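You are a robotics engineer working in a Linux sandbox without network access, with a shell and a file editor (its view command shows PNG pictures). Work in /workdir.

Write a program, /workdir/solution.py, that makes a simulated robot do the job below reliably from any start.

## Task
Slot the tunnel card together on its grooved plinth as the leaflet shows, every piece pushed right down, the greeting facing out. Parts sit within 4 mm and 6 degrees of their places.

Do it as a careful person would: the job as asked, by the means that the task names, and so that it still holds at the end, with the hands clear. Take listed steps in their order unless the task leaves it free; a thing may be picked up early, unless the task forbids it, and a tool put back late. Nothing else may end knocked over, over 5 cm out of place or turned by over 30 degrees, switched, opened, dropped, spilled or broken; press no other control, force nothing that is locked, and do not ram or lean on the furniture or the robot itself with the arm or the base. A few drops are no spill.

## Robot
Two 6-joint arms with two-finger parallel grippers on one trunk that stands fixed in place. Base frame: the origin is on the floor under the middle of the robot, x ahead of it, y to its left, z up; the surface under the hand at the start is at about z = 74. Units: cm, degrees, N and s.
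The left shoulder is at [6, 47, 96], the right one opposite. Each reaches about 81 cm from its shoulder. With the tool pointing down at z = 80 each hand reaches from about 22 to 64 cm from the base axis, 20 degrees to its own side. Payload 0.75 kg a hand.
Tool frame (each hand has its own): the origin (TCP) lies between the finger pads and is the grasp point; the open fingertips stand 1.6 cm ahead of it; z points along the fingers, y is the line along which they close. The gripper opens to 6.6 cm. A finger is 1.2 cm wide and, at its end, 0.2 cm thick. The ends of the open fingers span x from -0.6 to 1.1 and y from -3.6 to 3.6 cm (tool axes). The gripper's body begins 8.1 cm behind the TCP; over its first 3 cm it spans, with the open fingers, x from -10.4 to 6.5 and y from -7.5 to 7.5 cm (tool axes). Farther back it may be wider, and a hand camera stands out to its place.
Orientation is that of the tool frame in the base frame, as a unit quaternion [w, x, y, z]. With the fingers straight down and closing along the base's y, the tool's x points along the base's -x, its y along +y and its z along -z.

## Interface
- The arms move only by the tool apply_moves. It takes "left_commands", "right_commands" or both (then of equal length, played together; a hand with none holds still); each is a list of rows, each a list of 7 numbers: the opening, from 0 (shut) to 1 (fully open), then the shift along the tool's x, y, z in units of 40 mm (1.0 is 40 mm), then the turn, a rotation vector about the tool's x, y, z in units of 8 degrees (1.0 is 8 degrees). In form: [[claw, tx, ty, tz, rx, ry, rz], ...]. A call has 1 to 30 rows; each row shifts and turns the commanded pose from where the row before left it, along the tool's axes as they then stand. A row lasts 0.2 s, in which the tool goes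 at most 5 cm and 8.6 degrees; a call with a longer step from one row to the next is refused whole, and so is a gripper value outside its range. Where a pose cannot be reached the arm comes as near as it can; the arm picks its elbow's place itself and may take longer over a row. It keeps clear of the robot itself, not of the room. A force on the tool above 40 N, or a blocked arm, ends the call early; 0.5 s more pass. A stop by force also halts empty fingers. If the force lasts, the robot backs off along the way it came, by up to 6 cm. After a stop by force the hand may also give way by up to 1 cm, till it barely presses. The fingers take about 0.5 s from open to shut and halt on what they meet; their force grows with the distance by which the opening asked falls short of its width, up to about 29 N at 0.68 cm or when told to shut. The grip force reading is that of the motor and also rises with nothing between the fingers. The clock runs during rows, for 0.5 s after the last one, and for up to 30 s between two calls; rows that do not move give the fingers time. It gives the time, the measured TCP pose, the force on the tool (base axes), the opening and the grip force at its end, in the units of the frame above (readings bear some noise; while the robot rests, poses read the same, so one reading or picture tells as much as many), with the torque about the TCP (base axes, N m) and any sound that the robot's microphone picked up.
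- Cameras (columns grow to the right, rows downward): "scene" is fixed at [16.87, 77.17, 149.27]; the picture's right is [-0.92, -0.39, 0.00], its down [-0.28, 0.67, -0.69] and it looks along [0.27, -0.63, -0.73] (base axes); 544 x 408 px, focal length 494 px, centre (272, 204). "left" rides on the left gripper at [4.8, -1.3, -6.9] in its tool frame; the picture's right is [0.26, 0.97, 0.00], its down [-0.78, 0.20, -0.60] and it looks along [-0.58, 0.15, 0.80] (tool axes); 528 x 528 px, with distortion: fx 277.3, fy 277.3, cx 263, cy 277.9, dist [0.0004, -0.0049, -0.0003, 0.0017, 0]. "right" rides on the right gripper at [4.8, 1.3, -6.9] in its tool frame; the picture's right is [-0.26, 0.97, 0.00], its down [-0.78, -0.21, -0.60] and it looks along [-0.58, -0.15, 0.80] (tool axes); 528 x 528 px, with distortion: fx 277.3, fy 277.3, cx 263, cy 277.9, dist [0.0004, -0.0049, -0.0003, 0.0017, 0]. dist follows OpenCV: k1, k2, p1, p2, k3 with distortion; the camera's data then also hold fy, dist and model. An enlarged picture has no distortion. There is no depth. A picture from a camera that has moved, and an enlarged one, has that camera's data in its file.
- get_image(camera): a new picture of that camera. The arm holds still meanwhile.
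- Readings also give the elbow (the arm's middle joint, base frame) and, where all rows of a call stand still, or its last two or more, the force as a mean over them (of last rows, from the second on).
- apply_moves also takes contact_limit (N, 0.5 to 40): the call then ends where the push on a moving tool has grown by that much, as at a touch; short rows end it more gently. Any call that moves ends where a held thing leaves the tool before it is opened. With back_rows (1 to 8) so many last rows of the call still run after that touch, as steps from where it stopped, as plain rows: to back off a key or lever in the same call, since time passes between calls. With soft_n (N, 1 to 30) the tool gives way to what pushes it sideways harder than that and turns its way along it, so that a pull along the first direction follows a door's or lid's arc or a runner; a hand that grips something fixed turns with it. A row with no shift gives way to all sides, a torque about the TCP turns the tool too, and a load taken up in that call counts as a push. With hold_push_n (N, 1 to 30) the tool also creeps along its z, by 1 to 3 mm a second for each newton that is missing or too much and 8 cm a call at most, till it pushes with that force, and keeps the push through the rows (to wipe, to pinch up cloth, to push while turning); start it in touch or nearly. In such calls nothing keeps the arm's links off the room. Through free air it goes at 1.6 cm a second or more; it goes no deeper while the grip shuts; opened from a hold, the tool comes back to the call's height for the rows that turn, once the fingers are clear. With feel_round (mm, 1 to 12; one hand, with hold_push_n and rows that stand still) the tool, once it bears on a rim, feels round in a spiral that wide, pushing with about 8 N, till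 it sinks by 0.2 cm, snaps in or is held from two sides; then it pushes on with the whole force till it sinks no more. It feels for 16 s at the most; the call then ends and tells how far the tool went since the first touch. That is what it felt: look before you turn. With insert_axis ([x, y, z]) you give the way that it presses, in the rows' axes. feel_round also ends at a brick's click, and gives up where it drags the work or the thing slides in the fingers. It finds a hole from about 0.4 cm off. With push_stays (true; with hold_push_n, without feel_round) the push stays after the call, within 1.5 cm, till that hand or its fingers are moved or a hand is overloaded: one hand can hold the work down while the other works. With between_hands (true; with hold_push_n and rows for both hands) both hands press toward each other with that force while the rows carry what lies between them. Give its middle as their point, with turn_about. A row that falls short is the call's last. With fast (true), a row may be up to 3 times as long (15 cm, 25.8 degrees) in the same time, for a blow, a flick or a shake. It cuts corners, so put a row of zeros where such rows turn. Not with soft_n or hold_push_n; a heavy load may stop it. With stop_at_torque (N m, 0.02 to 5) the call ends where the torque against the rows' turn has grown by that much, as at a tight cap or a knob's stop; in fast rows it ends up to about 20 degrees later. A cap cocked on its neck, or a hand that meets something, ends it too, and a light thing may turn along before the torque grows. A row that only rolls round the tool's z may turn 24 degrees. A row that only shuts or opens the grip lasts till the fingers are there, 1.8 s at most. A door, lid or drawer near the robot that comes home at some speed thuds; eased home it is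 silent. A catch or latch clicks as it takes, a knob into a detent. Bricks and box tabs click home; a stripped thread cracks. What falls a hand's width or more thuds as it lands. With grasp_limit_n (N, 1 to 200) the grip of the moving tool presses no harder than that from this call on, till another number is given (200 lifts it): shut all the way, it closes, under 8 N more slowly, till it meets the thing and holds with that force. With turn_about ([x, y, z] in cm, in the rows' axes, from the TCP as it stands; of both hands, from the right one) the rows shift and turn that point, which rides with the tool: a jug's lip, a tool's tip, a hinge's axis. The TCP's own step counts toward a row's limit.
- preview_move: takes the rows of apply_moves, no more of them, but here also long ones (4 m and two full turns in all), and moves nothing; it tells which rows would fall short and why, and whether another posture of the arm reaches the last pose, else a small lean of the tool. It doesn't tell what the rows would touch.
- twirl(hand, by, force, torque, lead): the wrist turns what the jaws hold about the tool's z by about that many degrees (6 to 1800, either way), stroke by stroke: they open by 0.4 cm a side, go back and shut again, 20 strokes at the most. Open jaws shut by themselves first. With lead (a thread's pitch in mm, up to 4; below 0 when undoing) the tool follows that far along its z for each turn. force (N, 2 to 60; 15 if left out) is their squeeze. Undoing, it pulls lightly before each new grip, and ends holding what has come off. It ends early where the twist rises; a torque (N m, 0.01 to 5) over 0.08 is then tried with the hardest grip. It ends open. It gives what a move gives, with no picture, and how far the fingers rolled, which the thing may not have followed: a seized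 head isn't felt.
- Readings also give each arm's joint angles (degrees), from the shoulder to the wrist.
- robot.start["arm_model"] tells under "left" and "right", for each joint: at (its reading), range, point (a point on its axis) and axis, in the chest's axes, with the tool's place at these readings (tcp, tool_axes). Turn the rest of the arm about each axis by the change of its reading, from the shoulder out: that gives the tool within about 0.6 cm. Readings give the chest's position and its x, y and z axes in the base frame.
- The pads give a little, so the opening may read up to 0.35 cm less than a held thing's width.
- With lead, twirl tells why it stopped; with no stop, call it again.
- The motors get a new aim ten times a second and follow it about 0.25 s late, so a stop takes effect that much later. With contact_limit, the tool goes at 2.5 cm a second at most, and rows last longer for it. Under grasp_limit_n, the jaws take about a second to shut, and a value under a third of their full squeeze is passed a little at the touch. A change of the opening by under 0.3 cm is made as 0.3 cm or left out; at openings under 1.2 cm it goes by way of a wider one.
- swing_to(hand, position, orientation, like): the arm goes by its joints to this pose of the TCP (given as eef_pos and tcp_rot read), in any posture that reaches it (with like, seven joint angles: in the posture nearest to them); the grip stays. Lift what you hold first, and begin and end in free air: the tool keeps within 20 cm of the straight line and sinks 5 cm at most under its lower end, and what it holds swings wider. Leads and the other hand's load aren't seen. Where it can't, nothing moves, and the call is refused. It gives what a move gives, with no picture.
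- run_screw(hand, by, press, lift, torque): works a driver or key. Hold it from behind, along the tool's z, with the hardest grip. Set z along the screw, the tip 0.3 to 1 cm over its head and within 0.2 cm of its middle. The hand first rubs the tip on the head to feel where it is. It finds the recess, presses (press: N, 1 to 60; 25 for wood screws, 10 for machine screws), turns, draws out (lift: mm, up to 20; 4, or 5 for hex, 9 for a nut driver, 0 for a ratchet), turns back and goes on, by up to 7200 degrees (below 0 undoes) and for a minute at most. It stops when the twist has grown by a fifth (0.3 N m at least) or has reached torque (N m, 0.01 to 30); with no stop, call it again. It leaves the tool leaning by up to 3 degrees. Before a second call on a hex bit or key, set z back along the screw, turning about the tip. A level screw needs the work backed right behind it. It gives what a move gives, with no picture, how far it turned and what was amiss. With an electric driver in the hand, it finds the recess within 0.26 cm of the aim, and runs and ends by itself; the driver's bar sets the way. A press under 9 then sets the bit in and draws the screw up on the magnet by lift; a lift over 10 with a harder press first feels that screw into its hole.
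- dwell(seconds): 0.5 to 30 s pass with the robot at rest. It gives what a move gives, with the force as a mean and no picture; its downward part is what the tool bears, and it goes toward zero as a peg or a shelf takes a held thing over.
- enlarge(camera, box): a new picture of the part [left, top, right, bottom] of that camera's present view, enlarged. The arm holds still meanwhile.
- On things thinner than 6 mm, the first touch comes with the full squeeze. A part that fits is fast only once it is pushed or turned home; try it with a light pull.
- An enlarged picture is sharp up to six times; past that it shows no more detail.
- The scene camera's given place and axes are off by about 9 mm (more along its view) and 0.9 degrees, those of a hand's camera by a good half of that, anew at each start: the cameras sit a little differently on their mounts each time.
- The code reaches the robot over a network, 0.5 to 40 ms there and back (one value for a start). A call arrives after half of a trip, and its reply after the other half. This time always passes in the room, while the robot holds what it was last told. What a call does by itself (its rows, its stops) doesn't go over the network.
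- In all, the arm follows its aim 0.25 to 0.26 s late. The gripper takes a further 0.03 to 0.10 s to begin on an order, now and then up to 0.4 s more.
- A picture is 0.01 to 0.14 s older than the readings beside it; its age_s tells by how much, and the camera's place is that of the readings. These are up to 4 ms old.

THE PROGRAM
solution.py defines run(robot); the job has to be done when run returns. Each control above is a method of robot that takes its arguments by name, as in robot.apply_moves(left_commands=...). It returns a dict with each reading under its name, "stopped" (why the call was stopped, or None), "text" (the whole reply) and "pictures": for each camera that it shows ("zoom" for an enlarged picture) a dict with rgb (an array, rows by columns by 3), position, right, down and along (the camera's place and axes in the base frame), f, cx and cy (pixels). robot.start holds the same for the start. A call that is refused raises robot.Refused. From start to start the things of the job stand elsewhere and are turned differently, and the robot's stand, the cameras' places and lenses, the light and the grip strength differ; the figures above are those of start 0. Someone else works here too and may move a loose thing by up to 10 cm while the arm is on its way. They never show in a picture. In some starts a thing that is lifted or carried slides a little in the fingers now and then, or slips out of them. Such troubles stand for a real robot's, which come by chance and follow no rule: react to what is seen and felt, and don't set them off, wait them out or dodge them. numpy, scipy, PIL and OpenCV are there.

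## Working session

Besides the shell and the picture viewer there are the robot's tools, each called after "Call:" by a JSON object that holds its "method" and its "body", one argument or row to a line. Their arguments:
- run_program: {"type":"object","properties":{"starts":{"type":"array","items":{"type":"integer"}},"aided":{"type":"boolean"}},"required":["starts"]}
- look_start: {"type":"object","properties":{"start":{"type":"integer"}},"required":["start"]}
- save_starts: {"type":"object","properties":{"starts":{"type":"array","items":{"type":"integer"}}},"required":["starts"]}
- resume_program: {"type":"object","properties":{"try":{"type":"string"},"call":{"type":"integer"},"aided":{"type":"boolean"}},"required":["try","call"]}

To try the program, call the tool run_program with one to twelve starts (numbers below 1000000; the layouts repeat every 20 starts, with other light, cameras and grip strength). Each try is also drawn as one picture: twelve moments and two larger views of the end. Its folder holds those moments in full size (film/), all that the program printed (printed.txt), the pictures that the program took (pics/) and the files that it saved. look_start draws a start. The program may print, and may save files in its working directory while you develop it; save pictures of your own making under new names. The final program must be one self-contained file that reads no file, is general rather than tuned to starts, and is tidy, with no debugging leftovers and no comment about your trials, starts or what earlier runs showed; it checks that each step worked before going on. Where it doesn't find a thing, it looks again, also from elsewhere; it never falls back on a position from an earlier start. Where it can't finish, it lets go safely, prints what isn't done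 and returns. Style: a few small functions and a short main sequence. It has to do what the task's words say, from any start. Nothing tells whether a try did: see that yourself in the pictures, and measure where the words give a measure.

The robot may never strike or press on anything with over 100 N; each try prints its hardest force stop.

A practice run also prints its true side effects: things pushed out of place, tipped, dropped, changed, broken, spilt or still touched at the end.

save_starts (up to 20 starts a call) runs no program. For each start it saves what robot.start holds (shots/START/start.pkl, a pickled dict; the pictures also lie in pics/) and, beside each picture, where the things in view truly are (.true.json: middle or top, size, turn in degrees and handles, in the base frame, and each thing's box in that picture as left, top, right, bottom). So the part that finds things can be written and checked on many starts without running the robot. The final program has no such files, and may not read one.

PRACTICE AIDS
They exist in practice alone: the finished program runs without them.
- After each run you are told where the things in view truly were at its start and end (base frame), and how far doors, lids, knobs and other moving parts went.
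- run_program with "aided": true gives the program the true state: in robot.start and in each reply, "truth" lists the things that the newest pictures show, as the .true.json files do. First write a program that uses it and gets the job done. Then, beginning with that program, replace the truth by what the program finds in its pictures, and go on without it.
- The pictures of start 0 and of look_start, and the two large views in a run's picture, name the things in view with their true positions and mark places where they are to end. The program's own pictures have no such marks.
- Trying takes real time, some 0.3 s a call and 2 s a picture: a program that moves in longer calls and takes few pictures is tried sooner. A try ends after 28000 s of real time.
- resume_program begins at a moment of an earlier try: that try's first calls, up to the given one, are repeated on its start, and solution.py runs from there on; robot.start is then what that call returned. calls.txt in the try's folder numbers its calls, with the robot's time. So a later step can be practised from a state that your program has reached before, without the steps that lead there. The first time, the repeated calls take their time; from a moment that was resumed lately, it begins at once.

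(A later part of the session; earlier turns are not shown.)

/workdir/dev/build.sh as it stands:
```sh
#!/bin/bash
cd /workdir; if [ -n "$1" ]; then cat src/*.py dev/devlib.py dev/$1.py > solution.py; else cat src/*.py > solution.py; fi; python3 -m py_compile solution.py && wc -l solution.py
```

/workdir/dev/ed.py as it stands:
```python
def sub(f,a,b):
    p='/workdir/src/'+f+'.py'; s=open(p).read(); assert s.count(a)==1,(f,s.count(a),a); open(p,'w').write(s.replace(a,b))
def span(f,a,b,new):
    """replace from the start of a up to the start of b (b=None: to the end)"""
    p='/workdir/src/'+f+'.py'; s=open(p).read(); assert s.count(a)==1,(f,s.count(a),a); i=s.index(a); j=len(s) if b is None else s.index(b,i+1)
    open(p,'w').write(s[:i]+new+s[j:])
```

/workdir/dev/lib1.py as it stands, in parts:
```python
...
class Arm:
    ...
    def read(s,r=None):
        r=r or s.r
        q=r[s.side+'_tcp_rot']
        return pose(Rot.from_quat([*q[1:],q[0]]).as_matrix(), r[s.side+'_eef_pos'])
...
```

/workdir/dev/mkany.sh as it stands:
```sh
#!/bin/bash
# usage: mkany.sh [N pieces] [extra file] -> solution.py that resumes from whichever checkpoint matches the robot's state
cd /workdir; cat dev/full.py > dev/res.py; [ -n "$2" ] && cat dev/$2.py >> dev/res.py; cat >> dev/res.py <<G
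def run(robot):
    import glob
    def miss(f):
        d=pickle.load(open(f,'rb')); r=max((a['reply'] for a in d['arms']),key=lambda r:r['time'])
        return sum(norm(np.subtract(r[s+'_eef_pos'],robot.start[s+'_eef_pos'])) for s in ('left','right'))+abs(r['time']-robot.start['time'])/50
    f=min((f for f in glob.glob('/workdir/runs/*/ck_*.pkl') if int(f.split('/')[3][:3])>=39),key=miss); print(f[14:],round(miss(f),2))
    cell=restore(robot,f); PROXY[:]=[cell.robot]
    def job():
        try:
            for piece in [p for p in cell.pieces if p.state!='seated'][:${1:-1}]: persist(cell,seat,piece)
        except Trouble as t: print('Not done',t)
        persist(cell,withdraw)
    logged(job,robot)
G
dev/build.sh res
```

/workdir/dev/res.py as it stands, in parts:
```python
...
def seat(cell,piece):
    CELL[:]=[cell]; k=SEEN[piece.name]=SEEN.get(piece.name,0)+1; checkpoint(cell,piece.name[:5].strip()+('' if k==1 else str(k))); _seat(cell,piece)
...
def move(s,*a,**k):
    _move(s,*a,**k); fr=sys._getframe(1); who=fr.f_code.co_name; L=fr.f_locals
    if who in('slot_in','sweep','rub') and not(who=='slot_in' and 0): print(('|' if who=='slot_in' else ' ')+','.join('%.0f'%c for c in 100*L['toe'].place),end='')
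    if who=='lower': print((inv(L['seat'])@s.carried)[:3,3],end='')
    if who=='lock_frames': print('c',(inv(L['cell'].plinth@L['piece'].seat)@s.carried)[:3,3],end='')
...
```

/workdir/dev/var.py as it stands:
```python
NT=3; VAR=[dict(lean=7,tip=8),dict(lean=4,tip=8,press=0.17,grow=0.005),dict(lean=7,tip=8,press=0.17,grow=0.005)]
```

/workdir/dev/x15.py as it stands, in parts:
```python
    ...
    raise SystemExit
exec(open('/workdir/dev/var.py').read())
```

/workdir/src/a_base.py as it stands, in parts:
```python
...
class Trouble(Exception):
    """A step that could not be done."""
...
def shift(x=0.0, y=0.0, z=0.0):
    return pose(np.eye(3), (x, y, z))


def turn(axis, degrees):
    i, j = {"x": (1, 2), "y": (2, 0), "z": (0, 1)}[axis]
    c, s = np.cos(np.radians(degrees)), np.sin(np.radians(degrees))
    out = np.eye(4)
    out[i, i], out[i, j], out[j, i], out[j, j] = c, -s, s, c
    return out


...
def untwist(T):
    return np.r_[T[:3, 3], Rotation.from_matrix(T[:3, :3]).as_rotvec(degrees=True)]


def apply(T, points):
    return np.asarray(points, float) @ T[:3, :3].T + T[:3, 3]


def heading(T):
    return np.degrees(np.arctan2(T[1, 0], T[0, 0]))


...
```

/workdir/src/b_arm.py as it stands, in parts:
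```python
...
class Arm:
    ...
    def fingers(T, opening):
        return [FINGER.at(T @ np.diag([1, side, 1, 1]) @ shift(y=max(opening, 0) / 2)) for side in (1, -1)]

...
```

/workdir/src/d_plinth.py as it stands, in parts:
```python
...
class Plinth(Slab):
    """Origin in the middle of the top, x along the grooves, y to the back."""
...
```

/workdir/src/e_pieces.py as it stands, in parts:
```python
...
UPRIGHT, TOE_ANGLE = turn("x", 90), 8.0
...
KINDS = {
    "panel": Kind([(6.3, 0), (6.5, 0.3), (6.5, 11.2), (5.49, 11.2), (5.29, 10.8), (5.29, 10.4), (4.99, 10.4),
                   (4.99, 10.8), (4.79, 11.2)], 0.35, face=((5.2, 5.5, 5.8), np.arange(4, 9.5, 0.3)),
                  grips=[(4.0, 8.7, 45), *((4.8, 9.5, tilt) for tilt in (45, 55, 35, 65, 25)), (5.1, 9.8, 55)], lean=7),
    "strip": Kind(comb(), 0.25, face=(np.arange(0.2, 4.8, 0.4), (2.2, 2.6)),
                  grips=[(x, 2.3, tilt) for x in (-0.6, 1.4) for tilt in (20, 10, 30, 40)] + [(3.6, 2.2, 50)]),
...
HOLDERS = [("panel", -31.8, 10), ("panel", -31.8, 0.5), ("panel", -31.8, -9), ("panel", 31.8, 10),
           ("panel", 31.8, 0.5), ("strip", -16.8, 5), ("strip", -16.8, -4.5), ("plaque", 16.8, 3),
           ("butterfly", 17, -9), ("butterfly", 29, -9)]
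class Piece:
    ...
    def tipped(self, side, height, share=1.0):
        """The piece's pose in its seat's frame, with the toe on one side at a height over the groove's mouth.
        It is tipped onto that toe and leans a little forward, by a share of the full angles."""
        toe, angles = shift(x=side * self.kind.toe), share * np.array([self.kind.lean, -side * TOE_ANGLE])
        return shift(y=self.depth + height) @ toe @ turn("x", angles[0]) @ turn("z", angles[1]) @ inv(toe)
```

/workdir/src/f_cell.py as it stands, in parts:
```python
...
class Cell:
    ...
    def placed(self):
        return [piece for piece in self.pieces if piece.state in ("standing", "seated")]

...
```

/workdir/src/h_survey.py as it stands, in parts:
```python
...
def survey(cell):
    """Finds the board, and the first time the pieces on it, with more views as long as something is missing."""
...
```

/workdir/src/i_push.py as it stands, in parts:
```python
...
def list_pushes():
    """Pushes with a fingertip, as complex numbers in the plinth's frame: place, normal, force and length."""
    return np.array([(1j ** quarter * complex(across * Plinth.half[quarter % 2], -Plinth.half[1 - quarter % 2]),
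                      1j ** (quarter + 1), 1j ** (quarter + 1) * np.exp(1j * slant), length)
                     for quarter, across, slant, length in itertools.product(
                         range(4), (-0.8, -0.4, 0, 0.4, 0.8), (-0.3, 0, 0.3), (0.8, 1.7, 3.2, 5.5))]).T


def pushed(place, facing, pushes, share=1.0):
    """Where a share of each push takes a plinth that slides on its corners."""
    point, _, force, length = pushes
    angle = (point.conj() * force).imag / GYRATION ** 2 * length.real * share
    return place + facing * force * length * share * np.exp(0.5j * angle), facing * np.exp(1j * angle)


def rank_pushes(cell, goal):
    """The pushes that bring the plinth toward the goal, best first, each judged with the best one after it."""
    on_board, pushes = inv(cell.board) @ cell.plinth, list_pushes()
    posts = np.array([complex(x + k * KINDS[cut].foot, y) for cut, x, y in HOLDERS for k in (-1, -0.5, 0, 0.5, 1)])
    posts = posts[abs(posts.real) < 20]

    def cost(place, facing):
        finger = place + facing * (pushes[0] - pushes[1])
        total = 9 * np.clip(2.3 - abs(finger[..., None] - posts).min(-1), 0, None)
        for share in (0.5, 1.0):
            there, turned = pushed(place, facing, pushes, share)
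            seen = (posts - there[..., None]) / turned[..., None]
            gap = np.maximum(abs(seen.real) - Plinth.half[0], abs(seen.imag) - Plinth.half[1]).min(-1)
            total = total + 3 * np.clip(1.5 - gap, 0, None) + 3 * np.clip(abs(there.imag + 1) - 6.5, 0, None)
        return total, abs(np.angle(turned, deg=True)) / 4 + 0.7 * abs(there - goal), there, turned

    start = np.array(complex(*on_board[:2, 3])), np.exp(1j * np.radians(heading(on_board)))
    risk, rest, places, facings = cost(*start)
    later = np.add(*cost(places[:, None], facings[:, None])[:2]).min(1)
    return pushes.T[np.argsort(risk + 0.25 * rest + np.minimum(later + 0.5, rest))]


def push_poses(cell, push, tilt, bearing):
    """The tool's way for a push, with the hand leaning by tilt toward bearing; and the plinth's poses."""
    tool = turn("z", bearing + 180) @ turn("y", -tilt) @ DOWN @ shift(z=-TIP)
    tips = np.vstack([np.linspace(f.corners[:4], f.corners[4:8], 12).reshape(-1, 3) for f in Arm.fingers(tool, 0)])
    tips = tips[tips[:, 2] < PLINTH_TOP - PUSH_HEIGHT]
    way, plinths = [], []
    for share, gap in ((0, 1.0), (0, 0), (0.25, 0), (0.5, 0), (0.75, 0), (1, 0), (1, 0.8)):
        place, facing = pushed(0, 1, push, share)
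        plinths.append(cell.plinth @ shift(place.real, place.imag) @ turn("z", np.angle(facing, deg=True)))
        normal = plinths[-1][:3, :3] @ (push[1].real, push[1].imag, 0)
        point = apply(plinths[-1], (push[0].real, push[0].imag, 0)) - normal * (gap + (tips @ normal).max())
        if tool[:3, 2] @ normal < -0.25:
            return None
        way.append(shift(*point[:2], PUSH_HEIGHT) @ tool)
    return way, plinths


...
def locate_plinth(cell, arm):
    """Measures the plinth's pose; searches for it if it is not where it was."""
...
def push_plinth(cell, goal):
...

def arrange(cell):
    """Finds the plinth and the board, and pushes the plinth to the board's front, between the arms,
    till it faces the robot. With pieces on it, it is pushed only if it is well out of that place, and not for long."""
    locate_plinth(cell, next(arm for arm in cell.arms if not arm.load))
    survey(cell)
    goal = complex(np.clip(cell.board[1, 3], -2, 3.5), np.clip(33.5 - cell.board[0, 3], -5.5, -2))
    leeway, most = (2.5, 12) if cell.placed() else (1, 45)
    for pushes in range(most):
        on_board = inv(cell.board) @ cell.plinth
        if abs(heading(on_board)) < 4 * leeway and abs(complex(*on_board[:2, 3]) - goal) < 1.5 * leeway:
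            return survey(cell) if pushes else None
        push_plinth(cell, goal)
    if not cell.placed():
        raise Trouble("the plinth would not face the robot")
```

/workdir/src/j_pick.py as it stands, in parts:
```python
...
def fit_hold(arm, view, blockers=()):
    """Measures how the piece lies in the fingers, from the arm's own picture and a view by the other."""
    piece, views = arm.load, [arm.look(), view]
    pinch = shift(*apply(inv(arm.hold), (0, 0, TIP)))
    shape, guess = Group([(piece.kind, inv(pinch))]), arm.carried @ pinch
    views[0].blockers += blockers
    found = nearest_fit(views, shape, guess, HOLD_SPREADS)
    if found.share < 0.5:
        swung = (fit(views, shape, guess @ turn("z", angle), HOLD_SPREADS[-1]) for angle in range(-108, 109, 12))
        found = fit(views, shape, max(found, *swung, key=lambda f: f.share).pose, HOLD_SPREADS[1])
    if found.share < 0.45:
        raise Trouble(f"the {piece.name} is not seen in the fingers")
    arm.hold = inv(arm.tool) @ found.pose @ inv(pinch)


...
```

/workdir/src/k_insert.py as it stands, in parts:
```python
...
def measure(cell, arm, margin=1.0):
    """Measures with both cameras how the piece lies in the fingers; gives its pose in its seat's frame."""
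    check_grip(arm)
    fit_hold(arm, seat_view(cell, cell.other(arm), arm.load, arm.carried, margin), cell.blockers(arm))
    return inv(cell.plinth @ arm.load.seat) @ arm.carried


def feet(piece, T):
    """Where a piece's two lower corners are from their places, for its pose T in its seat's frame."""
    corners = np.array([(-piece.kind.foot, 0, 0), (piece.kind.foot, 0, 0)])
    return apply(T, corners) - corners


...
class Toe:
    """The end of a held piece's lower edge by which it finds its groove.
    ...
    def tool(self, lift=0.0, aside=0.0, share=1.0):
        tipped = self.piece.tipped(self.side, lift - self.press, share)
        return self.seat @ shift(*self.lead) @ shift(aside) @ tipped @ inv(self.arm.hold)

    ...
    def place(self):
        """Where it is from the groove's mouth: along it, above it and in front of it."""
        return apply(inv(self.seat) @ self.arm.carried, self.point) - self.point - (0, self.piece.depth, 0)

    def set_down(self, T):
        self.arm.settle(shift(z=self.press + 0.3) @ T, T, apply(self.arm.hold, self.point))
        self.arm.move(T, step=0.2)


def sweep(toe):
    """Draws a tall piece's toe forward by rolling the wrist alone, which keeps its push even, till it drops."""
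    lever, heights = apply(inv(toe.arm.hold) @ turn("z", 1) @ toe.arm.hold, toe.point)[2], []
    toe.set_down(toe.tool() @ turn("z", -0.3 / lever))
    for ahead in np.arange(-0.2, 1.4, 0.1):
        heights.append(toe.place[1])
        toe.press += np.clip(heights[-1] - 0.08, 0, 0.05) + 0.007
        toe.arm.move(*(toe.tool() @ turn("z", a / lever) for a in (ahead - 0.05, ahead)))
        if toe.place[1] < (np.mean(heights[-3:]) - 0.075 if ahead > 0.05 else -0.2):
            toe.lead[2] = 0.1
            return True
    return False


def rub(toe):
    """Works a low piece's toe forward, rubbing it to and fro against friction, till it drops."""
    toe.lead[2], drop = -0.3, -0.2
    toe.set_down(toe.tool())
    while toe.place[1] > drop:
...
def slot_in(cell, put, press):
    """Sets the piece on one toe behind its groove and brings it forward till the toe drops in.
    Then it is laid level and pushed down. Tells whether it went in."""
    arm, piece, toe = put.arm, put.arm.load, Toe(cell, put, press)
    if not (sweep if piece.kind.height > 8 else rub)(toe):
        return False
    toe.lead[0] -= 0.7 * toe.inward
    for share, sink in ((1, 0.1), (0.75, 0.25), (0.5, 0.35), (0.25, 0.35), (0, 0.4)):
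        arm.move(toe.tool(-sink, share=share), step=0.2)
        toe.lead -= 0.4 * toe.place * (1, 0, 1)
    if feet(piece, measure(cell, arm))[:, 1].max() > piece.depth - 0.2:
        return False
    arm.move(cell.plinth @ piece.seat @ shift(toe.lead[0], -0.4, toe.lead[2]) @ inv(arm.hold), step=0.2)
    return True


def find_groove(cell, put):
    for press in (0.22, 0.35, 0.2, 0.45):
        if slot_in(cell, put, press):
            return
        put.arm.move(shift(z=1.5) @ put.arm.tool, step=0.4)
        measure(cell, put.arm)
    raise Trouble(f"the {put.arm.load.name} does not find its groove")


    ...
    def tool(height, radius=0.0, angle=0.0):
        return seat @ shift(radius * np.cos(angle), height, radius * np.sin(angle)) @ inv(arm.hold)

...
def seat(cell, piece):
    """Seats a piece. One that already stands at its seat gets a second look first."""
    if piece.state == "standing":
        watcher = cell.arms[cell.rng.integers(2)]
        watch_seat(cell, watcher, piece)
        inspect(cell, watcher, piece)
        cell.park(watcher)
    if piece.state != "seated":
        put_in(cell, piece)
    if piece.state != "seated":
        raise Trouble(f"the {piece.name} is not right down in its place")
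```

```bash
cd /workdir; cp -r src src_bak_1200; python3 - <<'E'
exec(open('/workdir/dev/ed.py').read())
span('i_push','def rank_pushes','def push_poses','''def astray(place, goal):
    """How far a place on the board is from the goal; nearer to the robot counts for less."""
    off = place - goal
    return np.hypot(off.real, np.maximum(off.imag, -0.5 * off.imag))


def rank_pushes(cell, goal):
    """The pushes that bring the plinth toward the goal, best first.
    Each is judged with the best one after it, of those that have not been turned down."""
    on_board, pushes = inv(cell.board) @ cell.plinth, list_pushes()
    posts = np.array([complex(x + k * KINDS[cut].foot, y) for cut, x, y in HOLDERS for k in (-1, -0.5, 0, 0.5, 1)])
    posts = posts[abs(posts.real) < 20]

    def cost(place, facing):
        finger = place + facing * (pushes[0] - pushes[1])
        total = 9 * np.clip(2.3 - abs(finger[..., None] - posts).min(-1), 0, None)
        for share in (0.5, 1.0):
            there, turned = pushed(place, facing, pushes, share)
            seen = (posts - there[..., None]) / turned[..., None]
            gap = np.maximum(abs(seen.real) - Plinth.half[0], abs(seen.imag) - Plinth.half[1]).min(-1)
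            total = total + 3 * np.clip(1.5 - gap, 0, None) + 3 * np.clip(abs(there.imag + 1) - 6.5, 0, None)
        return total, abs(np.angle(turned, deg=True)) / 4 + 0.7 * astray(there, goal), there, turned

    start = np.array(complex(*on_board[:2, 3])), np.exp(1j * np.radians(heading(on_board)))
    risk, rest, places, facings = cost(*start)
    later = np.add(*cost(places[:, None], facings[:, None])[:2])
    for _ in pushes.T:
        best = np.argmin(risk + 0.25 * rest + np.minimum(later.min(1) + 0.5, rest))
        yield pushes[:, best]
        risk[best] = later[:, best] = np.inf


''')
span('i_push','def arrange',None,'''def arrange(cell):
    """Finds the plinth and the board, and pushes the plinth to the board's front, between the arms,
    till it faces the robot. The leeway is wide with pieces on the plinth, and it grows with each push."""
    locate_plinth(cell, next(arm for arm in cell.arms if not arm.load))
    survey(cell)
    goal = complex(np.clip(cell.board[1, 3], -2, 3.5), np.clip(33.5 - cell.board[0, 3], -5.5, -2))
    for pushes in range(12 if cell.placed() else 45):
        on_board, leeway = inv(cell.board) @ cell.plinth, (2.3 if cell.placed() else 0.9) + pushes / 25
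        if abs(heading(on_board)) < 4 * leeway and astray(complex(*on_board[:2, 3]), goal) < 1.5 * leeway:
            return survey(cell) if pushes else None
        push_plinth(cell, goal)
    if not cell.placed():
        raise Trouble("the plinth would not face the robot")
''')
span('k_insert','def sweep','def rub','''def sweep(toe):
    """Draws a tall piece's toe forward by rolling the wrist alone, which keeps its push even, till it drops.
    The toe trails the hand by a good deal, as the card gives in the fingers."""
    lever, heights = apply(inv(toe.arm.hold) @ turn("z", 1) @ toe.arm.hold, toe.point)[2], []
    toe.set_down(toe.tool() @ turn("z", -0.3 / lever))
    for ahead in np.arange(-0.2, 2.4, 0.1):
        heights.append(toe.place[1])
        toe.press += np.clip(heights[-1] - 0.13, 0, 0.05) + 0.005
        toe.arm.move(*(toe.tool() @ turn("z", a / lever) for a in (ahead - 0.05, ahead)))
        if toe.place[1] < (np.mean(heights[-3:]) - 0.075 if ahead > 0.05 else -0.2):
            toe.lead[2] = 0.15
            return True
        if toe.place[2] > 1.4:
            break
    return False


''')
sub('k_insert','''    toe.lead[0] -= 0.7 * toe.inward
''','''    outward = np.array([-0.5 * toe.inward, 0, 0])
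    toe.lead[0] += 0.7 * (outward[0] - toe.inward)
''')
sub('k_insert',"toe.lead -= 0.4 * toe.place * (1, 0, 1)","toe.lead += 0.4 * (outward - toe.place) * (1, 0, 1)")
sub('k_insert',"Then it is laid level and pushed down.","Then it is laid level, with the toe against the groove's end, and pushed down.\n   ")
sub('k_insert',"(0.22, 0.35, 0.2, 0.45)","(0.21, 0.3, 0.17, 0.4)")
E
grep -n -A22 "^def slot_in" src/k_insert.py; grep -B3 -A12 "not seen in its place\|does not go down\|not seen in the fingers" runs/066_start7[349]/log.txt runs/066_start80/log.txt | cut -c6-330 | grep -v "^.\{22\}$" | head -90
```

```text
119:def slot_in(cell, put, press):
120-    """Sets the piece on one toe behind its groove and brings it forward till the toe drops in.
121-    Then it is laid level, with the toe against the groove's end, and pushed down.
122-    Tells whether it went in."""
123-    arm, piece, toe = put.arm, put.arm.load, Toe(cell, put, press)
124-    if not (sweep if piece.kind.height > 8 else rub)(toe):
125-        return False
126-    outward = np.array([-0.5 * toe.inward, 0, 0])
127-    toe.lead[0] += 0.7 * (outward[0] - toe.inward)
128-    for share, sink in ((1, 0.1), (0.75, 0.25), (0.5, 0.35), (0.25, 0.35), (0, 0.4)):
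129-        arm.move(toe.tool(-sink, share=share), step=0.2)
130-        toe.lead += 0.4 * (outward - toe.place) * (1, 0, 1)
131-    if feet(piece, measure(cell, arm))[:, 1].max() > piece.depth - 0.2:
132-        return False
133-    arm.move(cell.plinth @ piece.seat @ shift(toe.lead[0], -0.4, toe.lead[2]) @ inv(arm.hold), step=0.2)
134-    return True
135-
136-
137-def find_groove(cell, put):
138-    for press in (0.21, 0.3, 0.17, 0.4):
139-        if slot_in(cell, put, press):
140-            return
141-        put.arm.move(shift(z=1.5) @ put.arm.tool, step=0.4)
066_start73/log.txt-[0.11 1.31 0.01][0.07 1.11 0.  ][-0.07  1.03 -0.05][-0.1   1.52 -0.04][ 0.09  1.43 -0.1 ][-0.09  1.48  0.02][-0.03  0.84  0.06][0.07 0.62 0.07][ 0.01  1.18 -0.15][-0.16  1.18 -0.07][-0.26  1.15 -0.06][-0.21  1.04 -0.07][-0.17  0.76 -0.18][-0.15  0.77 -0.14]P 0.69 [ 0.27  0.1  -0.55] 0.56 0.57 0.57 d [ 0.
066_start73/log.txt-
066_start73/log.txt-RAISED lock_frames < put_in < seat < seat < persist < run < <lambda> 442
066_start73/log.txt:Setback: the left strip does not go down.
066_start73/log.txt-board [ 47.59   3.68 -89.83] 0.56
066_start73/log.txt-CHECKPOINT left2 453
066_start73/log.txt-
066_start73/log.txt-== left strip held l-0.5/+10c 0.62 0 0.6 453
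066_start73/log.txt-P 0.82 [0.03 0.02 0.07] P 0.72 [-0.01  0.02 -0.08] 0.63 0.62 0.62 d [ 0.01  0.02 -0.02  0.04 -0.04  0.01] at [ 0.3   7.   -0.22 -0.25  0.06 -0.5 ] 459
066_start73/log.txt-P 0.74 [-0.01  0.    0.  ] 0.61 0.61 0.61 d [ 0.   -0.01  0.01 -0.06  0.07 -0.04] at [ 0.16  3.09 -0.2  -0.22 -0.07 -0.28] 463
066_start73/log.txt-[0.04 1.69 0.12][0.01 1.59 0.04][-0.11  1.77  0.09][-0.06  1.64  0.06][0.   1.73 0.13][-0.12  1.53  0.05][0.13 1.27 0.05][-0.04  1.04  0.09][0.02 0.78 0.14]P 0.79 [-0.01 -0.01  0.01] 0.64 0.63 0.64 d [-0.01 -0.02  0.01 -0.03  0.07  0.05] at [0.06 0.79 0.2  0.19 0.12 0.03] 482
066_start73/log.txt-c [0.01 0.8  0.12]P 0.7 [ 0.01  0.   -0.  ] 0.51 0.56 d [0.05 0.04 0.04 0.83 0.26 0.27] INSPECT [0.05 0.02 0.06 0.05 0.06 0.02] seated 486
066_start73/log.txt-CHECKPOINT right 486
066_start73/log.txt-
066_start73/log.txt-== right strip waiting l+0.6/-40h 0.89 0 0.6 486
066_start73/log.txt-L 0.7 [ 0.03  0.09 -0.01  0.14 -0.07 -0.04]

066_start74/log.txt-P 0.71 [-0.01  0.   -0.  ] 0.52 0.50 0.51 d [-0.01  0.02  0.04 -0.1   0.18  0.34] at [-0.03  2.43  0.09  2.71  0.07  8.08] 485
066_start74/log.txt- 25,2,-34 8,4,-16 8,-32,6|1,-42,4|-1,-57,5|-0,-73,5|-2,-85,4|-6,-89,4P 0.81 [ 0.03 -0.01 -0.01] 0.44 0.45 0.45 d [ 0.03  0.02 -0.    0.06  0.04 -0.13] 
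066_start74/log.txt-RAISED fit_hold < measure < w < slot_in < w < find_groove < put_in 498
066_start74/log.txt:Setback: the orange butterfly is not seen in the fingers.
066_start74/log.txt-board [ 37.48  -1.29 -90.52] 0.65
066_start74/log.txt-CHECKPOINT orang2 510
066_start74/log.txt-
066_start74/log.txt-== orange butterfly held l-0.5/-58c 0.43 -1 0 510
066_start74/log.txt-P 0.78 [ 0.03 -0.03 -0.06] P 0.82 [-0.    0.02  0.03] 0.43 0.52 0.54 d [-0.01 -0.33 -0.   -0.18  0.08 -2.21] at [-0.05  5.98  0.35  2.6  -0.43  5.82] 517
066_start74/log.txt-P 0.81 [0.01 0.   0.03] 0.55 0.55 0.54 d [ 0.02 -0.01  0.    0.13 -0.05 -0.05] at [-0.08  2.2   0.43  2.7  -0.68  7.52] 521
066_start74/log.txt- 22,5,-39 23,4,-34 19,1,-29 16,-1,-14 13,2,-5 4,-40,9|3,-51,10|3,-67,12|2,-83,12|-1,-95,10|-5,-105,10P 0.78 [ 0.01 -0.03  0.01] 0.48 0.48 0.48 d [-0.01  0.01  0.   -0.12  0.02 -0.18] at [-0.01  0.27  0.17  1.11 -0.35 -0.43] 539
066_start74/log.txt-|20,-104,-4CATCH True
066_start74/log.txt-P 0.78 [0.16 0.12 0.05] 0.64 0.69 d [ 0.04  0.1   0.01  1.52  0.02 -0.4 ] INSPECT [0.04 0.11 0.01 0.04 0.1  0.01] seated 543
066_start74/log.txt-CHECKPOINT blue 543
066_start74/log.txt-
066_start74/log.txt-== blue butterfly waiting r+0.9/+55h 0.19 1 0 543

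066_start79/log.txt-CHECKPOINT left2 591
066_start79/log.txt-P 0.75 [-0.03  0.01  0.01] 0.00 0.00 d [ 0.  0.  0. -0. -0. -0.] 
066_start79/log.txt-RAISED inspect < w < seat < seat < persist < run < <lambda> 594
066_start79/log.txt:Setback: the left strip is not seen in its place.
066_start79/log.txt-board [ 41.19  13.63 -90.95] 0.64
066_start79/log.txt-CHECKPOINT left3 606
066_start79/log.txt-P 0.79 [-0.04  0.    0.  ] 0.91 0.91 d [-0.02  0.04  0.01  0.25  0.   -0.18] INSPECT [-0.02  0.05  0.01 -0.02  0.02  0.01] seated 608
066_start79/log.txt-CHECKPOINT right2 609
066_start79/log.txt-P 0.73 [0.02 0.03 0.02] 0.62 0.61 d [ 0.1  -0.04  0.05  0.3  -0.13  0.07] INSPECT [ 0.1  -0.05  0.04  0.1  -0.04  0.06] seated 611
066_start79/log.txt-REPORT yel 0.00 pur 0.10 gre 0.07 pin 0.00 whi 0.04 lef 0.09 rig 0.03 ora 0.10 blu 0.13 gre 0.01

066_start80/log.txt-CHECKPOINT left2 862
066_start80/log.txt-P 0.77 [0.   0.03 0.01] 0.00 0.00 d [ 0.  0.  0.  0.  0. -0.] 
066_start80/log.txt-RAISED inspect < w < seat < seat < persist < run < <lambda> 864
066_start80/log.txt:Setback: the left strip is not seen in its place.
066_start80/log.txt-board [ 41.77  12.82 -90.48] 0.52
066_start80/log.txt-CHECKPOINT left3 877
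066_start80/log.txt-P 0.84 [ 0.05  0.   -0.02] 0.54 0.54 d [-0.03  0.04 -0.01 -0.21 -0.01 -0.33] INSPECT [-0.03  0.07 -0.01 -0.03  0.01 -0.01] seated 879
066_start80/log.txt-CHECKPOINT right2 880
066_start80/log.txt-P 0.72 [-0.   -0.01 -0.04] 0.56 0.51 d [ 0.    0.01 -0.01  0.52  0.03 -0.16] INSPECT [ 0.    0.03 -0.01  0.   -0.   -0.01] seated 882
066_start80/log.txt-REPORT yel 0.00 pur 0.07 gre 0.03 pin 0.10 whi 0.16 lef 0.09 rig 0.07 ora 0.03 blu 0.13 gre 0.01
```

```bash
cd /workdir; python3 - <<'E'
exec(open('/workdir/dev/ed.py').read())
sub('k_insert',"watcher = cell.arms[cell.rng.integers(2)]","watcher = cell.arms[int(cell.rng.normal(piece.seat[0, 3], 2) > 0)]")
sub('j_pick',"if found.share < 0.45:","if found.share < 0.38:")
E
dev/build.sh full
```

```text
1756 solution.py
```

Call:
{"method": "run_program", "body": {
  "starts": [84],
  "aided": true
}}

```text
start 84: the program ran to its end; ended at 1568 s after 1085 calls; force stops 0; side effects: none; picture: runs/070_start84/film.png
truly, at the start (base frame, cm): grooved plinth middle [46.8, 4.4, 76.3], turned -91.0 degrees; yellow back panel middle [56.4, 36.0, 80.7], turned -91.0 degrees; purple frame middle [45.4, -27.4, 80.7], turned -91.0 degrees; green frame middle [37.1, 36.4, 80.7], turned -91.0 degrees; pink frame middle [54.9, -27.6, 80.7], turned -91.0 degrees; white frame middle [46.6, 36.2, 80.7], turned -91.0 degrees; slotted strip middle [51.1, 21.1, 76.8], turned -91.0 degrees; slotted strip middle [41.6, 21.3, 76.8], turned -91.0 degrees; orange card butterfly middle [36.2, -24.4, 78.1], turned -91.0 degrees; blue card butterfly middle [36.5, -12.4, 78.1], turned -91.0 degrees; greeting plaque middle [48.5, -12.5, 76.9], turned -91.0 degrees; grey project board middle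 [45.8, 4.4, 75.1], turned -91.0 degrees; tunnel card leaflet middle [75.9, -1.7, 87.3], turned -91.0 degrees
truly, at the end (base frame, cm): grooved plinth middle [36.7, 5.7, 76.3], turned -115.0 degrees; yellow back panel middle [41.7, 3.4, 81.9], turned -115.0 degrees; purple frame middle [45.5, -27.3, 80.7], turned -92.0 degrees; green frame middle [37.0, 36.4, 80.7], turned -91.0 degrees; pink frame middle [54.7, -27.6, 80.7], turned -91.0 degrees; white frame middle [46.5, 36.2, 80.7], turned -91.0 degrees; slotted strip middle [51.1, 21.1, 76.8], turned -91.0 degrees; slotted strip middle [41.6, 21.3, 76.8], turned -91.0 degrees; orange card butterfly middle [36.1, -24.4, 78.1], turned -91.0 degrees; blue card butterfly middle [36.3, -12.4, 78.1], turned -91.0 degrees; greeting plaque middle [48.3, -12.5, 76.9], turned -91.0 degrees
the purple frame does not find its groove.
the purple frame does not find its groove.
the purple frame does not find its groove.
the purple frame does not find its groove.
the purple frame does not find its groove.
the purple frame does not find its groove.
Not done: purple frame, green frame, pink frame, white frame, left strip, right strip, orange butterfly, blue butterfly, greeting plaque
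yel 0.30[-0.03 -0.3   0.  ] t3 pur 31.87 y23 gre 31.51 t4 y24 pin 38.03 t4 y24 whi 31.86 t4 y24 lef 15.76 y-66 rig 24.12 y-66 ora 36.71 y24 blu 16.14 y24 gre 27.04 y24
```

```bash
cd /workdir; sed -n 10,45p runs/070_start84/log.txt | cut -c1-520
```

```text
== yellow back panel waiting l-4.0/-45h 0.07 -1 0 89
L 0.86 [-0.03  0.08 -0.01  0.1  -0.01 -0.01]
L 0.66 [-0.01  0.03  0.03 -0.16 -0.03 -0.03]
closed [-0.11 -0.06 -0.01] 0.12 99
P 0.81 [ 0.01 -0.05 -0.04] P 0.82 [-0.   -0.   -0.02] 0.90 0.86 0.86 d [ 0.02  0.1  -0.01 -0.9  -0.18  0.02] at [ 0.33  8.11 -0.01  7.21 -1.23  8.64] 106
P 0.78 [ 0.01  0.01 -0.01] 0.84 0.84 0.84 d [-0.02 -0.04  0.01 -0.    0.04 -0.29] at [ 0.23  3.81  0.1   7.35 -0.91  8.13] 110
 30,-2,-24 31,-3,-17 30,-3,-12 28,-4,-7 30,-6,-8 30,-8,13 29,-7,15 30,-8,28 29,-8,31 15,-16,50|3,-33,18|-1,-36,15|-7,-37,12|-10,-42,9|-17,-49,5P 0.76 [-0.02 -0.13  0.44] 0.76 0.75 0.75 d [ 0.03  0.05 -0.01 -0.71  0.3   0.4 ] at [-0.04  0.71 -0.03 -0.79 -0.24  0.12] 133
|-8,-118,10CATCH True
P 0.82 [ 0.    0.02 -0.07] 0.64 0.64 d [-0.02  0.    0.02 -0.04  0.07 -0.03] INSPECT [-0.02  0.01  0.03 -0.02 -0.    0.01] seated 137
CHECKPOINT purpl 137

== purple frame waiting r+4.8/+45c 0.48 1 0 137
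L 0.99 [ 0.1   0.17 -0.01  0.17  0.03  0.01]
L 0.86 [ 0.01  0.04 -0.02  3.84  0.05  0.06]
closed [-0.03  0.    0.05] 0.14 147
P 0.87 [ 0.01  0.01 -0.05] P 0.89 [ 0.   -0.    0.01] 0.84 0.84 0.84 d [0.08 0.   0.02 0.02 0.05 0.15] at [ 0.36  6.25 -0.01  6.99  0.33 -7.07] 154
P 0.88 [ 0.02 -0.   -0.  ] 0.83 0.82 0.82 d [ 0.04  0.04  0.01  0.03 -0.01 -0.07] at [ 0.18  3.35 -0.24  7.47 -0.16 -7.83] 158
 -31,7,-43 -34,7,-39 -34,5,-25 -32,4,-26 -33,6,-15 -33,7,-17 -35,5,-5 -35,4,1 -35,3,9 -33,3,17 -34,4,24 -32,2,28 -31,2,41 -31,3,43 -29,1,58 -26,4,61 -29,7,61 -29,6,75 -28,7,75 -30,7,85 -29,8,96 -30,8,106 -31,9,114 -28,10,123 -29,10,132 -32,11,140CATCH False
P 0.88 [-0.01 -0.08 -0.15] 0.94 0.94 0.93 d [-0.08  0.01 -0.03 -0.06  0.04 -0.7 ] at [ -0.38   3.59  -0.04  -4.63 -10.7   -9.72] 192
 -32,6,-40 -33,4,-27 -31,3,-21 -32,4,-22 -33,2,-9 -32,1,-2 -31,2,4 -27,2,7 -26,2,18 -25,2,22 -24,1,30 -24,1,35 -26,2,41 -24,1,55 -23,3,60 -21,3,73 -20,3,75 -14,-2,92 -13,-5,95 -13,-5,98 -15,-4,112 -17,-5,112 -19,-3,122 -23,-2,131 -24,-2,139 -25,-2,149CATCH False
P 0.88 [-0.11 -1.   -4.59] 0.85 0.85 0.85 d [-0.01  0.08 -0.    0.05  0.05 -0.97] at [-0.36  3.34 -0.62 -5.29 -6.71 -9.09] 225
 -23,17,-35 -24,17,-31 -26,15,-33 -26,13,-13 -27,13,-16 -26,12,-4 -23,11,4 -20,8,12 -21,10,9 -22,8,22 -22,9,27 -19,11,25 -19,11,28 -19,9,48 -17,8,48 -16,3,54 -17,1,62 -15,-2,81 -13,-0,81 -14,2,91 -15,3,94 -12,3,113 -18,3,130 -19,4,139 -21,4,143CATCH False
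P 0.86 [-0.29 -0.88 -5.01] 0.86 0.86 0.86 d [ 0.03 -0.01  0.01 -0.09 -0.09 -1.18] at [-0.24  3.51 -0.7  -4.89 -6.42 -9.27] 256
 -39,10,-50 -43,10,-47 -39,5,-29 -38,4,-16 -38,4,-16 -37,4,-11 -37,3,2 -34,3,2 -36,4,7 -34,3,16 -33,3,20 -34,5,17 -35,6,20 -28,4,42 -31,6,37 -26,-3,52|-1,-37,2|16,-57,18|16,-71,19|10,-72,16|-3,-41,-6P 0.83 [-0.15 -0.01  0.24] 0.79 0.79 0.79 d [-0.02  0.06 -0.01 -0.55 -0.03 -1.46] at [-0.18  0.87  0.06 -0.64  0.06 -1.69] 284
CATCH False
P 0.77 [ 0.01 -0.01 -0.01] 0.59 0.81 0.81 d [ 0.08 -0.22  0.01  0.59 -0.08  3.31] at [ 0.42  1.62  0.37 -0.4   0.62  2.05] 288

RAISED find_groove < put_in < seat < seat < persist < run < <lambda> 288
Setback: the purple frame does not find its groove.
board [ 46.24   4.96 -90.58] 0.64
CHECKPOINT purpl2 299

== purple frame held r+4.6/+44c 0.48 1 0 299
P 0.71 [ 0.02 -0.01  0.02] P 0.84 [0.   0.03 0.01] 0.73 0.72 0.72 d [-0.03 -0.02  0.01 -0.09  0.18  0.12] at [ 0.43  6.78  0.22  7.01  0.36 -7.1 ] 306
P 0.86 [-0.   -0.01  0.01] 0.69 0.69 0.68 d [-0.    0.05 -0.    0.04  0.08 -0.11] at [ 0.39  3.24 -0.21  7.2  -0.05 -7.38] 310
```

```bash
cd /workdir; cat > dev/x17.py <<'E'
def slot_in(cell, put, press=0.21, trail=0.55, inward=0.12, out=0.1, power=4, lean=7, grow=0.005, drop=0.08):
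    arm, piece = put.arm, put.arm.load
    toe=Toe(cell,put,press); toe.inward=-inward*put.side; toe.lead[0]=toe.inward; piece.kind.lean=lean
    lever, heights = apply(inv(toe.arm.hold) @ turn("z", 1) @ toe.arm.hold, toe.point)[2], []
    def rolled(a): return toe.tool() @ turn("z", (a-trail) / lever)
    toe.lead[2]=trail
    toe.lead[1]=apply(inv(toe.seat)@toe.tool()@arm.hold,toe.point)[1]-apply(inv(toe.seat)@rolled(-0.3)@arm.hold,toe.point)[1]
    toe.set_down(rolled(-0.3))
    for ahead in np.arange(-0.2, 2.4, 0.1):
        heights.append(toe.place[1])
        toe.press += np.clip(heights[-1] - 0.13, 0, 0.05) + grow
        arm.move(rolled(ahead-0.05),rolled(ahead))
        if toe.place[1] < (np.mean(heights[-3:]) - drop if ahead > 0.05 else -0.2): break
        if toe.place[2] > 1.3: return 'miss',toe.place[2]
    else: return 'end',toe.place[2]
    at=toe.place[2]; toe.lead[1:]=0,0.15
    outward = np.array([out*put.side, 0, 0])
    for share, sink in ((1, 0.1), (0.75, 0.25), (0.5, 0.35), (0.25, 0.35), (0, 0.4)):
        piece.kind.lean=lean*share**(power-1)
        arm.move(toe.tool(-sink, share=share), step=0.2)
        if share==1: toe.lead[0] += 0.5 * (outward[0] - toe.inward)
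        toe.lead += 0.4 * (outward - toe.place) * (1, 0, 1)
    piece.kind.lean=lean
    return 'ok',at
def find_groove(cell,put):
    res={}; P00=cell.plinth
    try:
      for k in range(NT*len(VAR)):
        v=dict(VAR[k%len(VAR)]); name=str(v).replace("'",'').replace(' ',''); arm=put.arm; piece=arm.load
        arm.move(cell.plinth@piece.seat@piece.tipped(put.side,1.2)@inv(arm.hold),step=.8); measure(cell,arm)
        P=cell.plinth; H=arm.hold; print('var',name,end=':')
        ok,at=slot_in(cell,put,**v); print(); low=feet(piece,measure(cell,arm))[:,1]
        if ok=='ok' and low.max()>0.95: ok='far' if low.min()<1.0 else 'FALSE'
        res.setdefault(name,[]).append(f"{ok}{at:.1f}/{norm((inv(P)@cell.plinth)[:2,3]):.1f}/{untwist(inv(H)@arm.hold)[5]:+.1f}")
        arm.move(shift(z=2.4 if ok in('ok','far') else 1.2)@arm.tool,step=.4)
    except Trouble as t: print('Not done',t)
    for n,r in res.items(): print('Not done',n,' '.join(r))
    raise SystemExit
exec(open('/workdir/dev/var.py').read())
E
echo "NT=4; VAR=[dict(),dict(lean=4)]" > dev/var.py; dev/mkany.sh 1 x17; grep "CHECKPOINT \(purpl\|pink\|green\|white\) " runs/066_start{80,77,74}/log.txt
```

```text
1808 solution.py
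runs/066_start80/log.txt:CHECKPOINT purpl 193
runs/066_start80/log.txt:CHECKPOINT green 289
runs/066_start80/log.txt:CHECKPOINT pink 337
runs/066_start80/log.txt:CHECKPOINT white 584
runs/066_start77/log.txt:CHECKPOINT purpl 185
runs/066_start77/log.txt:CHECKPOINT green 237
runs/066_start77/log.txt:CHECKPOINT pink 333
runs/066_start77/log.txt:CHECKPOINT white 413
runs/066_start74/log.txt:CHECKPOINT purpl 133
runs/066_start74/log.txt:CHECKPOINT green 185
runs/066_start74/log.txt:CHECKPOINT pink 235
runs/066_start74/log.txt:CHECKPOINT white 283
```

Call:
{"method": "resume_program", "body": {
  "try": "066_start84",
  "call": 143
}}

```text
start 84: the program ran to its end; ended at 656 s after 287 calls; force stops 0; side effects: layer purple is still touched; picture: runs/071_start84/film.png
truly, at the start (base frame, cm): grooved plinth middle [46.8, 4.4, 76.3], turned -91.0 degrees; yellow back panel middle [56.4, 36.0, 80.7], turned -91.0 degrees; purple frame middle [45.4, -27.4, 80.7], turned -91.0 degrees; green frame middle [37.1, 36.4, 80.7], turned -91.0 degrees; pink frame middle [54.9, -27.6, 80.7], turned -91.0 degrees; white frame middle [46.6, 36.2, 80.7], turned -91.0 degrees; slotted strip middle [51.1, 21.1, 76.8], turned -91.0 degrees; slotted strip middle [41.6, 21.3, 76.8], turned -91.0 degrees; orange card butterfly middle [36.2, -24.4, 78.1], turned -91.0 degrees; blue card butterfly middle [36.5, -12.4, 78.1], turned -91.0 degrees; greeting plaque middle [48.5, -12.5, 76.9], turned -91.0 degrees; grey project board middle [45.8, 4.4, 75.1], turned -91.0 degrees; tunnel card leaflet middle [75.9, -1.7, 87.3], turned -91.0 degrees
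truly, at the end (base frame, cm): grooved plinth middle [39.5, 1.6, 76.3], turned -92.0 degrees; yellow back panel middle [45.1, 1.3, 81.9], turned -92.0 degrees; purple frame middle [42.9, 1.7, 84.7], turned -92.0 degrees; green frame middle [37.1, 36.4, 80.7], turned -91.0 degrees; pink frame middle [54.8, -27.6, 80.7], turned -91.0 degrees; white frame middle [46.5, 36.2, 80.7], turned -91.0 degrees; slotted strip middle [51.1, 21.1, 76.8], turned -91.0 degrees; slotted strip middle [41.6, 21.3, 76.8], turned -91.0 degrees; orange card butterfly middle [36.2, -24.4, 78.1], turned -91.0 degrees; blue card butterfly middle [36.4, -12.4, 78.1], turned -91.0 degrees; greeting plaque middle [48.4, -12.5, 76.9], turned -91.0 degrees; grey project board middle [45.8, 4.4, 75.1], turned -91.0 degrees; tunnel card leaflet middle [75.9, -1.7, 87.3], turned -91.0 degrees
068_start84/ck_purpl.pkl 0.07
Not done {} miss1.4/0.1/-0.7 ok0.4/0.1/-0.0 miss1.3/0.1/-0.6 ok0.8/0.3/-0.0
Not done {lean:4} ok0.8/0.2/-0.4 ok0.8/0.3/-0.1 miss1.3/0.1/-0.5 ok0.4/0.1/-0.3
```

```bash
cd /workdir; grep "^var" runs/071_start84/log.txt | cut -c1-420; grep -c . runs/071_start84/log.txt; grep "^P" runs/071_start84/log.txt | sed -n 2,7p | cut -c1-200
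```

```text
var {}:|-20,8,-40|-19,6,-30|-19,5,-25|-20,8,-27|-19,6,-16|-18,4,-7|-18,4,-2|-17,3,7|-16,4,11|-15,-1,25|-12,0,23|-13,-0,31|-11,-1,42|-10,-0,43|-12,1,56|-9,-1,67|-6,2,61|-9,2,72|-8,-0,77|-7,-0,86|-7,1,94|-9,3,100|-10,3,104|-10,3,120|-10,4,129|-7,5,137
var {lean:4}:|-27,5,-24|-25,4,-17|-24,3,-14|-25,3,-12|-24,2,1|-22,4,-2|-21,2,9|-20,3,17|-21,2,21|-18,3,29|-17,2,36|-13,3,39|-13,2,45|-15,1,55|-15,1,58|3,-19,84|5,-46,34|-2,-49,29|-4,-55,27|-1,-57,24|9,-75,17
var {}:|-15,9,-18|-17,8,-13|-17,6,-8|-17,5,-1|-18,6,0|-17,5,5|-15,2,24|-15,3,23|-4,-6,40|-1,-19,28|8,-31,21|6,-44,16|6,-40,17|5,-50,16
var {lean:4}:|-17,10,-38|-17,10,-34|-21,7,-24|-20,7,-19|-19,6,-6|-18,4,6|-17,5,9|-15,5,13|-13,8,20|-11,8,25|-10,8,33|-8,7,39|-8,7,43|-6,6,54|-6,6,58|6,-10,82|15,-37,30|9,-50,32|-2,-62,27|-5,-66,21|7,-66,18
var {}:|-23,11,-35|-22,9,-29|-22,5,-8|-22,5,-8|-22,5,-2|-21,4,6|-20,5,7|-21,3,8|-20,4,15|-18,1,30|-17,3,30|-17,3,33|-15,1,48|-13,1,56|-10,1,54|-11,1,64|-10,2,71|-9,0,80|-11,1,89|-8,5,91|-7,6,95|-9,7,101|-9,8,107|-11,8,113|-14,8,132
var {lean:4}:|-21,11,-37|-21,9,-29|-20,6,-19|-20,5,-20|-21,5,-11|-20,4,-3|-20,4,5|-19,4,9|-19,4,15|-18,2,35|-19,4,33|-17,4,34|-16,3,50|-9,1,53|-9,1,67|-9,5,64|-10,5,77|-9,8,76|-8,6,85|-8,7,90|-6,7,99|-9,8,109|-8,9,119|-3,10,130
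var {}:|-14,13,-35|-15,9,-19|-14,9,-16|-16,6,-2|-13,8,-2|-12,5,7|-9,4,12|-8,4,16|-7,4,23|-5,1,30|-4,1,37|-3,0,46|-3,-1,53|-7,-1,60|11,-24,79|1,-35,29|1,-44,30|-3,-53,28|-2,-54,25|2,-62,37
var {lean:4}:|-16,13,-40|-16,14,-35|-15,11,-24|-17,12,-24|-18,11,-14|-16,11,-7|-11,8,1|-10,7,7|-9,7,12|-8,8,17|-5,8,23|-8,10,29|-6,-1,37|3,-31,18|10,-43,16|-5,-53,15|-3,-54,17|-0,-37,6
33
P 0.88 [ 0.   -0.01  0.02] 0.84 0.84 0.84 d [ 0.   -0.   -0.01 -0.07 -0.01  0.01] at [ 0.09  3.26 -0.11  7.21  0.48 -7.94] 164
P 0.87 [ 0.   -0.    0.01] 0.86 0.86 0.86 d [ 0.01  0.03  0.    0.02  0.   -0.01] at [ 0.23  3.06 -0.08  7.21  0.22 -7.76] 168
P 0.87 [-0.01 -0.08 -0.16] 0.37 0.40 0.83 d [-0.06  0.04 -0.03  5.22  1.38 -0.7 ] at [-0.03  2.25 -0.39  4.   -7.25 -9.26] 201
P 0.87 [-0.   -0.01  0.01] 0.39 0.38 0.39 d [ 0.04  0.08  0.07 -1.44 -1.25 -0.15] at [ 0.09  3.08  1.16  1.84 -0.23 -7.91] 206
P 0.81 [-0.02 -0.24 -0.67] 0.81 0.79 0.78 d [ 0.02  0.03 -0.   -0.63 -0.82 -0.37] at [-0.07  0.46  0.02 -1.19  0.16 -0.21] 233
P 0.87 [0.   0.   0.06] 0.81 0.78 0.79 d [-0.03 -0.   -0.    0.61  0.78  0.07] at [ 0.04  2.84  0.13  4.42  0.83 -7.5 ] 238
```

```bash
cd /workdir; python3 - <<'E'
s=open('dev/x17.py').read()
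s=s.replace("drop=0.08):","drop=0.08,tip=8,dz=0.1,rest=0):\n    global TOE_ANGLE; TOE_ANGLE=tip")
s=s.replace("np.arange(-0.2, 2.4, 0.1)","np.arange(-0.3+dz, 2.4, dz)").replace("arm.move(rolled(ahead-0.05),rolled(ahead))","arm.move(rolled(ahead-dz/2),rolled(ahead))")
s=s.replace("print(); low=feet(piece,measure(cell,arm))[:,1]","print(); low=feet(piece,measure(cell,arm))[:,1] if ok=='ok' else 0")
s=s.replace("        arm.move(shift(z=2.4 if","        piece.kind.lean=7\n        arm.move(shift(z=2.4 if")
open('dev/x17.py','w').write(s)
E
echo "NT=5; VAR=[dict(lean=12),dict(lean=7,tip=12),dict(lean=7,press=0.12)]" > dev/var.py; dev/mkany.sh 1 x17
```

```text
1810 solution.py
```

Call:
{"method": "resume_program", "body": {
  "try": "066_start84",
  "call": 143
}}

```text
start 84: the program ran to its end; ended at 834 s after 456 calls; force stops 0; side effects: layer purple is still touched; picture: runs/072_start84/film.png
truly, at the start (base frame, cm): grooved plinth middle [46.8, 4.4, 76.3], turned -91.0 degrees; yellow back panel middle [56.4, 36.0, 80.7], turned -91.0 degrees; purple frame middle [45.4, -27.4, 80.7], turned -91.0 degrees; green frame middle [37.1, 36.4, 80.7], turned -91.0 degrees; pink frame middle [54.9, -27.6, 80.7], turned -91.0 degrees; white frame middle [46.6, 36.2, 80.7], turned -91.0 degrees; slotted strip middle [51.1, 21.1, 76.8], turned -91.0 degrees; slotted strip middle [41.6, 21.3, 76.8], turned -91.0 degrees; orange card butterfly middle [36.2, -24.4, 78.1], turned -91.0 degrees; blue card butterfly middle [36.5, -12.4, 78.1], turned -91.0 degrees; greeting plaque middle [48.5, -12.5, 76.9], turned -91.0 degrees; grey project board middle [45.8, 4.4, 75.1], turned -91.0 degrees; tunnel card leaflet middle [75.9, -1.7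, 87.3], turned -91.0 degrees
truly, at the end (base frame, cm): grooved plinth middle [37.1, 2.1, 76.3], turned -93.0 degrees; yellow back panel middle [42.6, 1.7, 81.9], turned -93.0 degrees; purple frame middle [40.3, 2.2, 84.5], turned -91.0 degrees; green frame middle [37.1, 36.4, 80.7], turned -91.0 degrees; pink frame middle [54.8, -27.6, 80.7], turned -91.0 degrees; white frame middle [46.6, 36.2, 80.7], turned -91.0 degrees; slotted strip middle [51.1, 21.1, 76.8], turned -91.0 degrees; slotted strip middle [41.6, 21.3, 76.8], turned -91.0 degrees; orange card butterfly middle [36.2, -24.4, 78.1], turned -91.0 degrees; blue card butterfly middle [36.5, -12.4, 78.1], turned -91.0 degrees; greeting plaque middle [48.5, -12.5, 76.9], turned -91.0 degrees; grey project board middle [45.8, 4.4, 75.1], turned -91.0 degrees; tunnel card leaflet middle [75.9, -1.7, 87.3], turned -91.0 degrees
071_start84/ck_purpl.pkl 0.07
Not done {lean:12} FALSE0.0/0.0/-0.1 miss1.3/0.0/+0.0 ok0.7/0.2/-0.3 ok0.6/0.2/-0.4 far0.4/0.1/-0.0
Not done {lean:7,tip:12} ok0.9/0.3/-0.5 ok0.6/0.2/-0.1 ok0.6/0.3/+0.3 ok0.5/0.2/-0.2 ok0.4/0.2/-0.1
Not done {lean:7,press:0.12} ok0.7/0.2/-0.4 ok0.7/0.3/-0.2 far0.6/0.2/-0.4 ok0.7/0.3/-0.1 far0.3/0.1/-0.4
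```

```bash
cd /workdir; cat > dev/hs.py <<'E'
import sys,glob,re
for l in open(glob.glob(f'/workdir/runs/{sys.argv[1]}*/log.txt')[0]):
    if l.startswith('var'):
        n,t=l.split('}:'); p=[x.split(',') for x in t.strip().split('|')[1:]]
        try: print(n[4:].ljust(22),' '.join(x[1] for x in p),' along',p[0][0],p[max(0,len(p)-7)][0])
        except: print(l[:100])
E
python3 dev/hs.py 072
```

```text
{lean:12               9 7 5 -2 3 5 5 6 4  along -19 -21
{lean:7,tip:12         10 9 8 8 6 5 4 4 3 2 1 1 1 2 1 0 -0 -15 -47 -53 -67 -75 -81  along -10 -6
{lean:7,press:0.12     6 5 3 6 4 2 3 1 -0 -0 -0 -0 0 -1 1 -10 -21 -25 -35 -37 -36  along -16 -8
{lean:12               5 3 0 -2 -1 -4 -5 -6 -5 -5 -9 -10 -10 -9 -13 -13 -11 -14 -1 1 -0 -2 -5 0 -1  along -3 -2
{lean:7,tip:12         5 5 6 7 4 2 1 -0 -0 1 1 0 1 -14 -39 -50 -59 -68 -75  along -19 -11
{lean:7,press:0.12     7 8 6 6 2 3 1 -0 -0 -2 -2 -15 -26 -35 -38 -51 -56  along -26 -18
{lean:12               9 6 4 5 -1 1 -2 -3 -4 -6 -10 -11 -8 -8 -14 -20 -19 -29 -38 -45 -39  along -18 -3
{lean:7,tip:12         8 8 4 6 5 3 2 1 -1 -24 -34 -45 -66 -75 -79  along -20 -22
{lean:7,press:0.12     9 9 5 4 3 2 -1 1 -1 -1 1 -0 -11 -19 -23 -28 -32 -25  along -10 -3
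{lean:12               8 2 -2 -5 -2 -5 -3 0 -5 -6 -4 -7 -18 -21 -50 -60 -68 -44  along -15 -8
{lean:7,tip:12         10 7 5 3 2 2 2 3 3 -24 -35 -58 -64 -73 -86  along -25 -18
{lean:7,press:0.12     18 12 10 14 12 12 12 12 11 10 10 8 8 6 7 -15 -36 -48 -57 -64 -68  along -20 -13
{lean:12               9 7 4 4 -1 -5 -5 -20 -18 -41 -50 -58 -37  along -15 -13
{lean:7,tip:12         7 7 5 7 3 2 0 -26 -31 -56 -61 -64 -71  along -17 -17
{lean:7,press:0.12     9 10 6 7 3 3 3 2 4 1 -18 -29 -38 -51 -50 -33  along -19 -7
```

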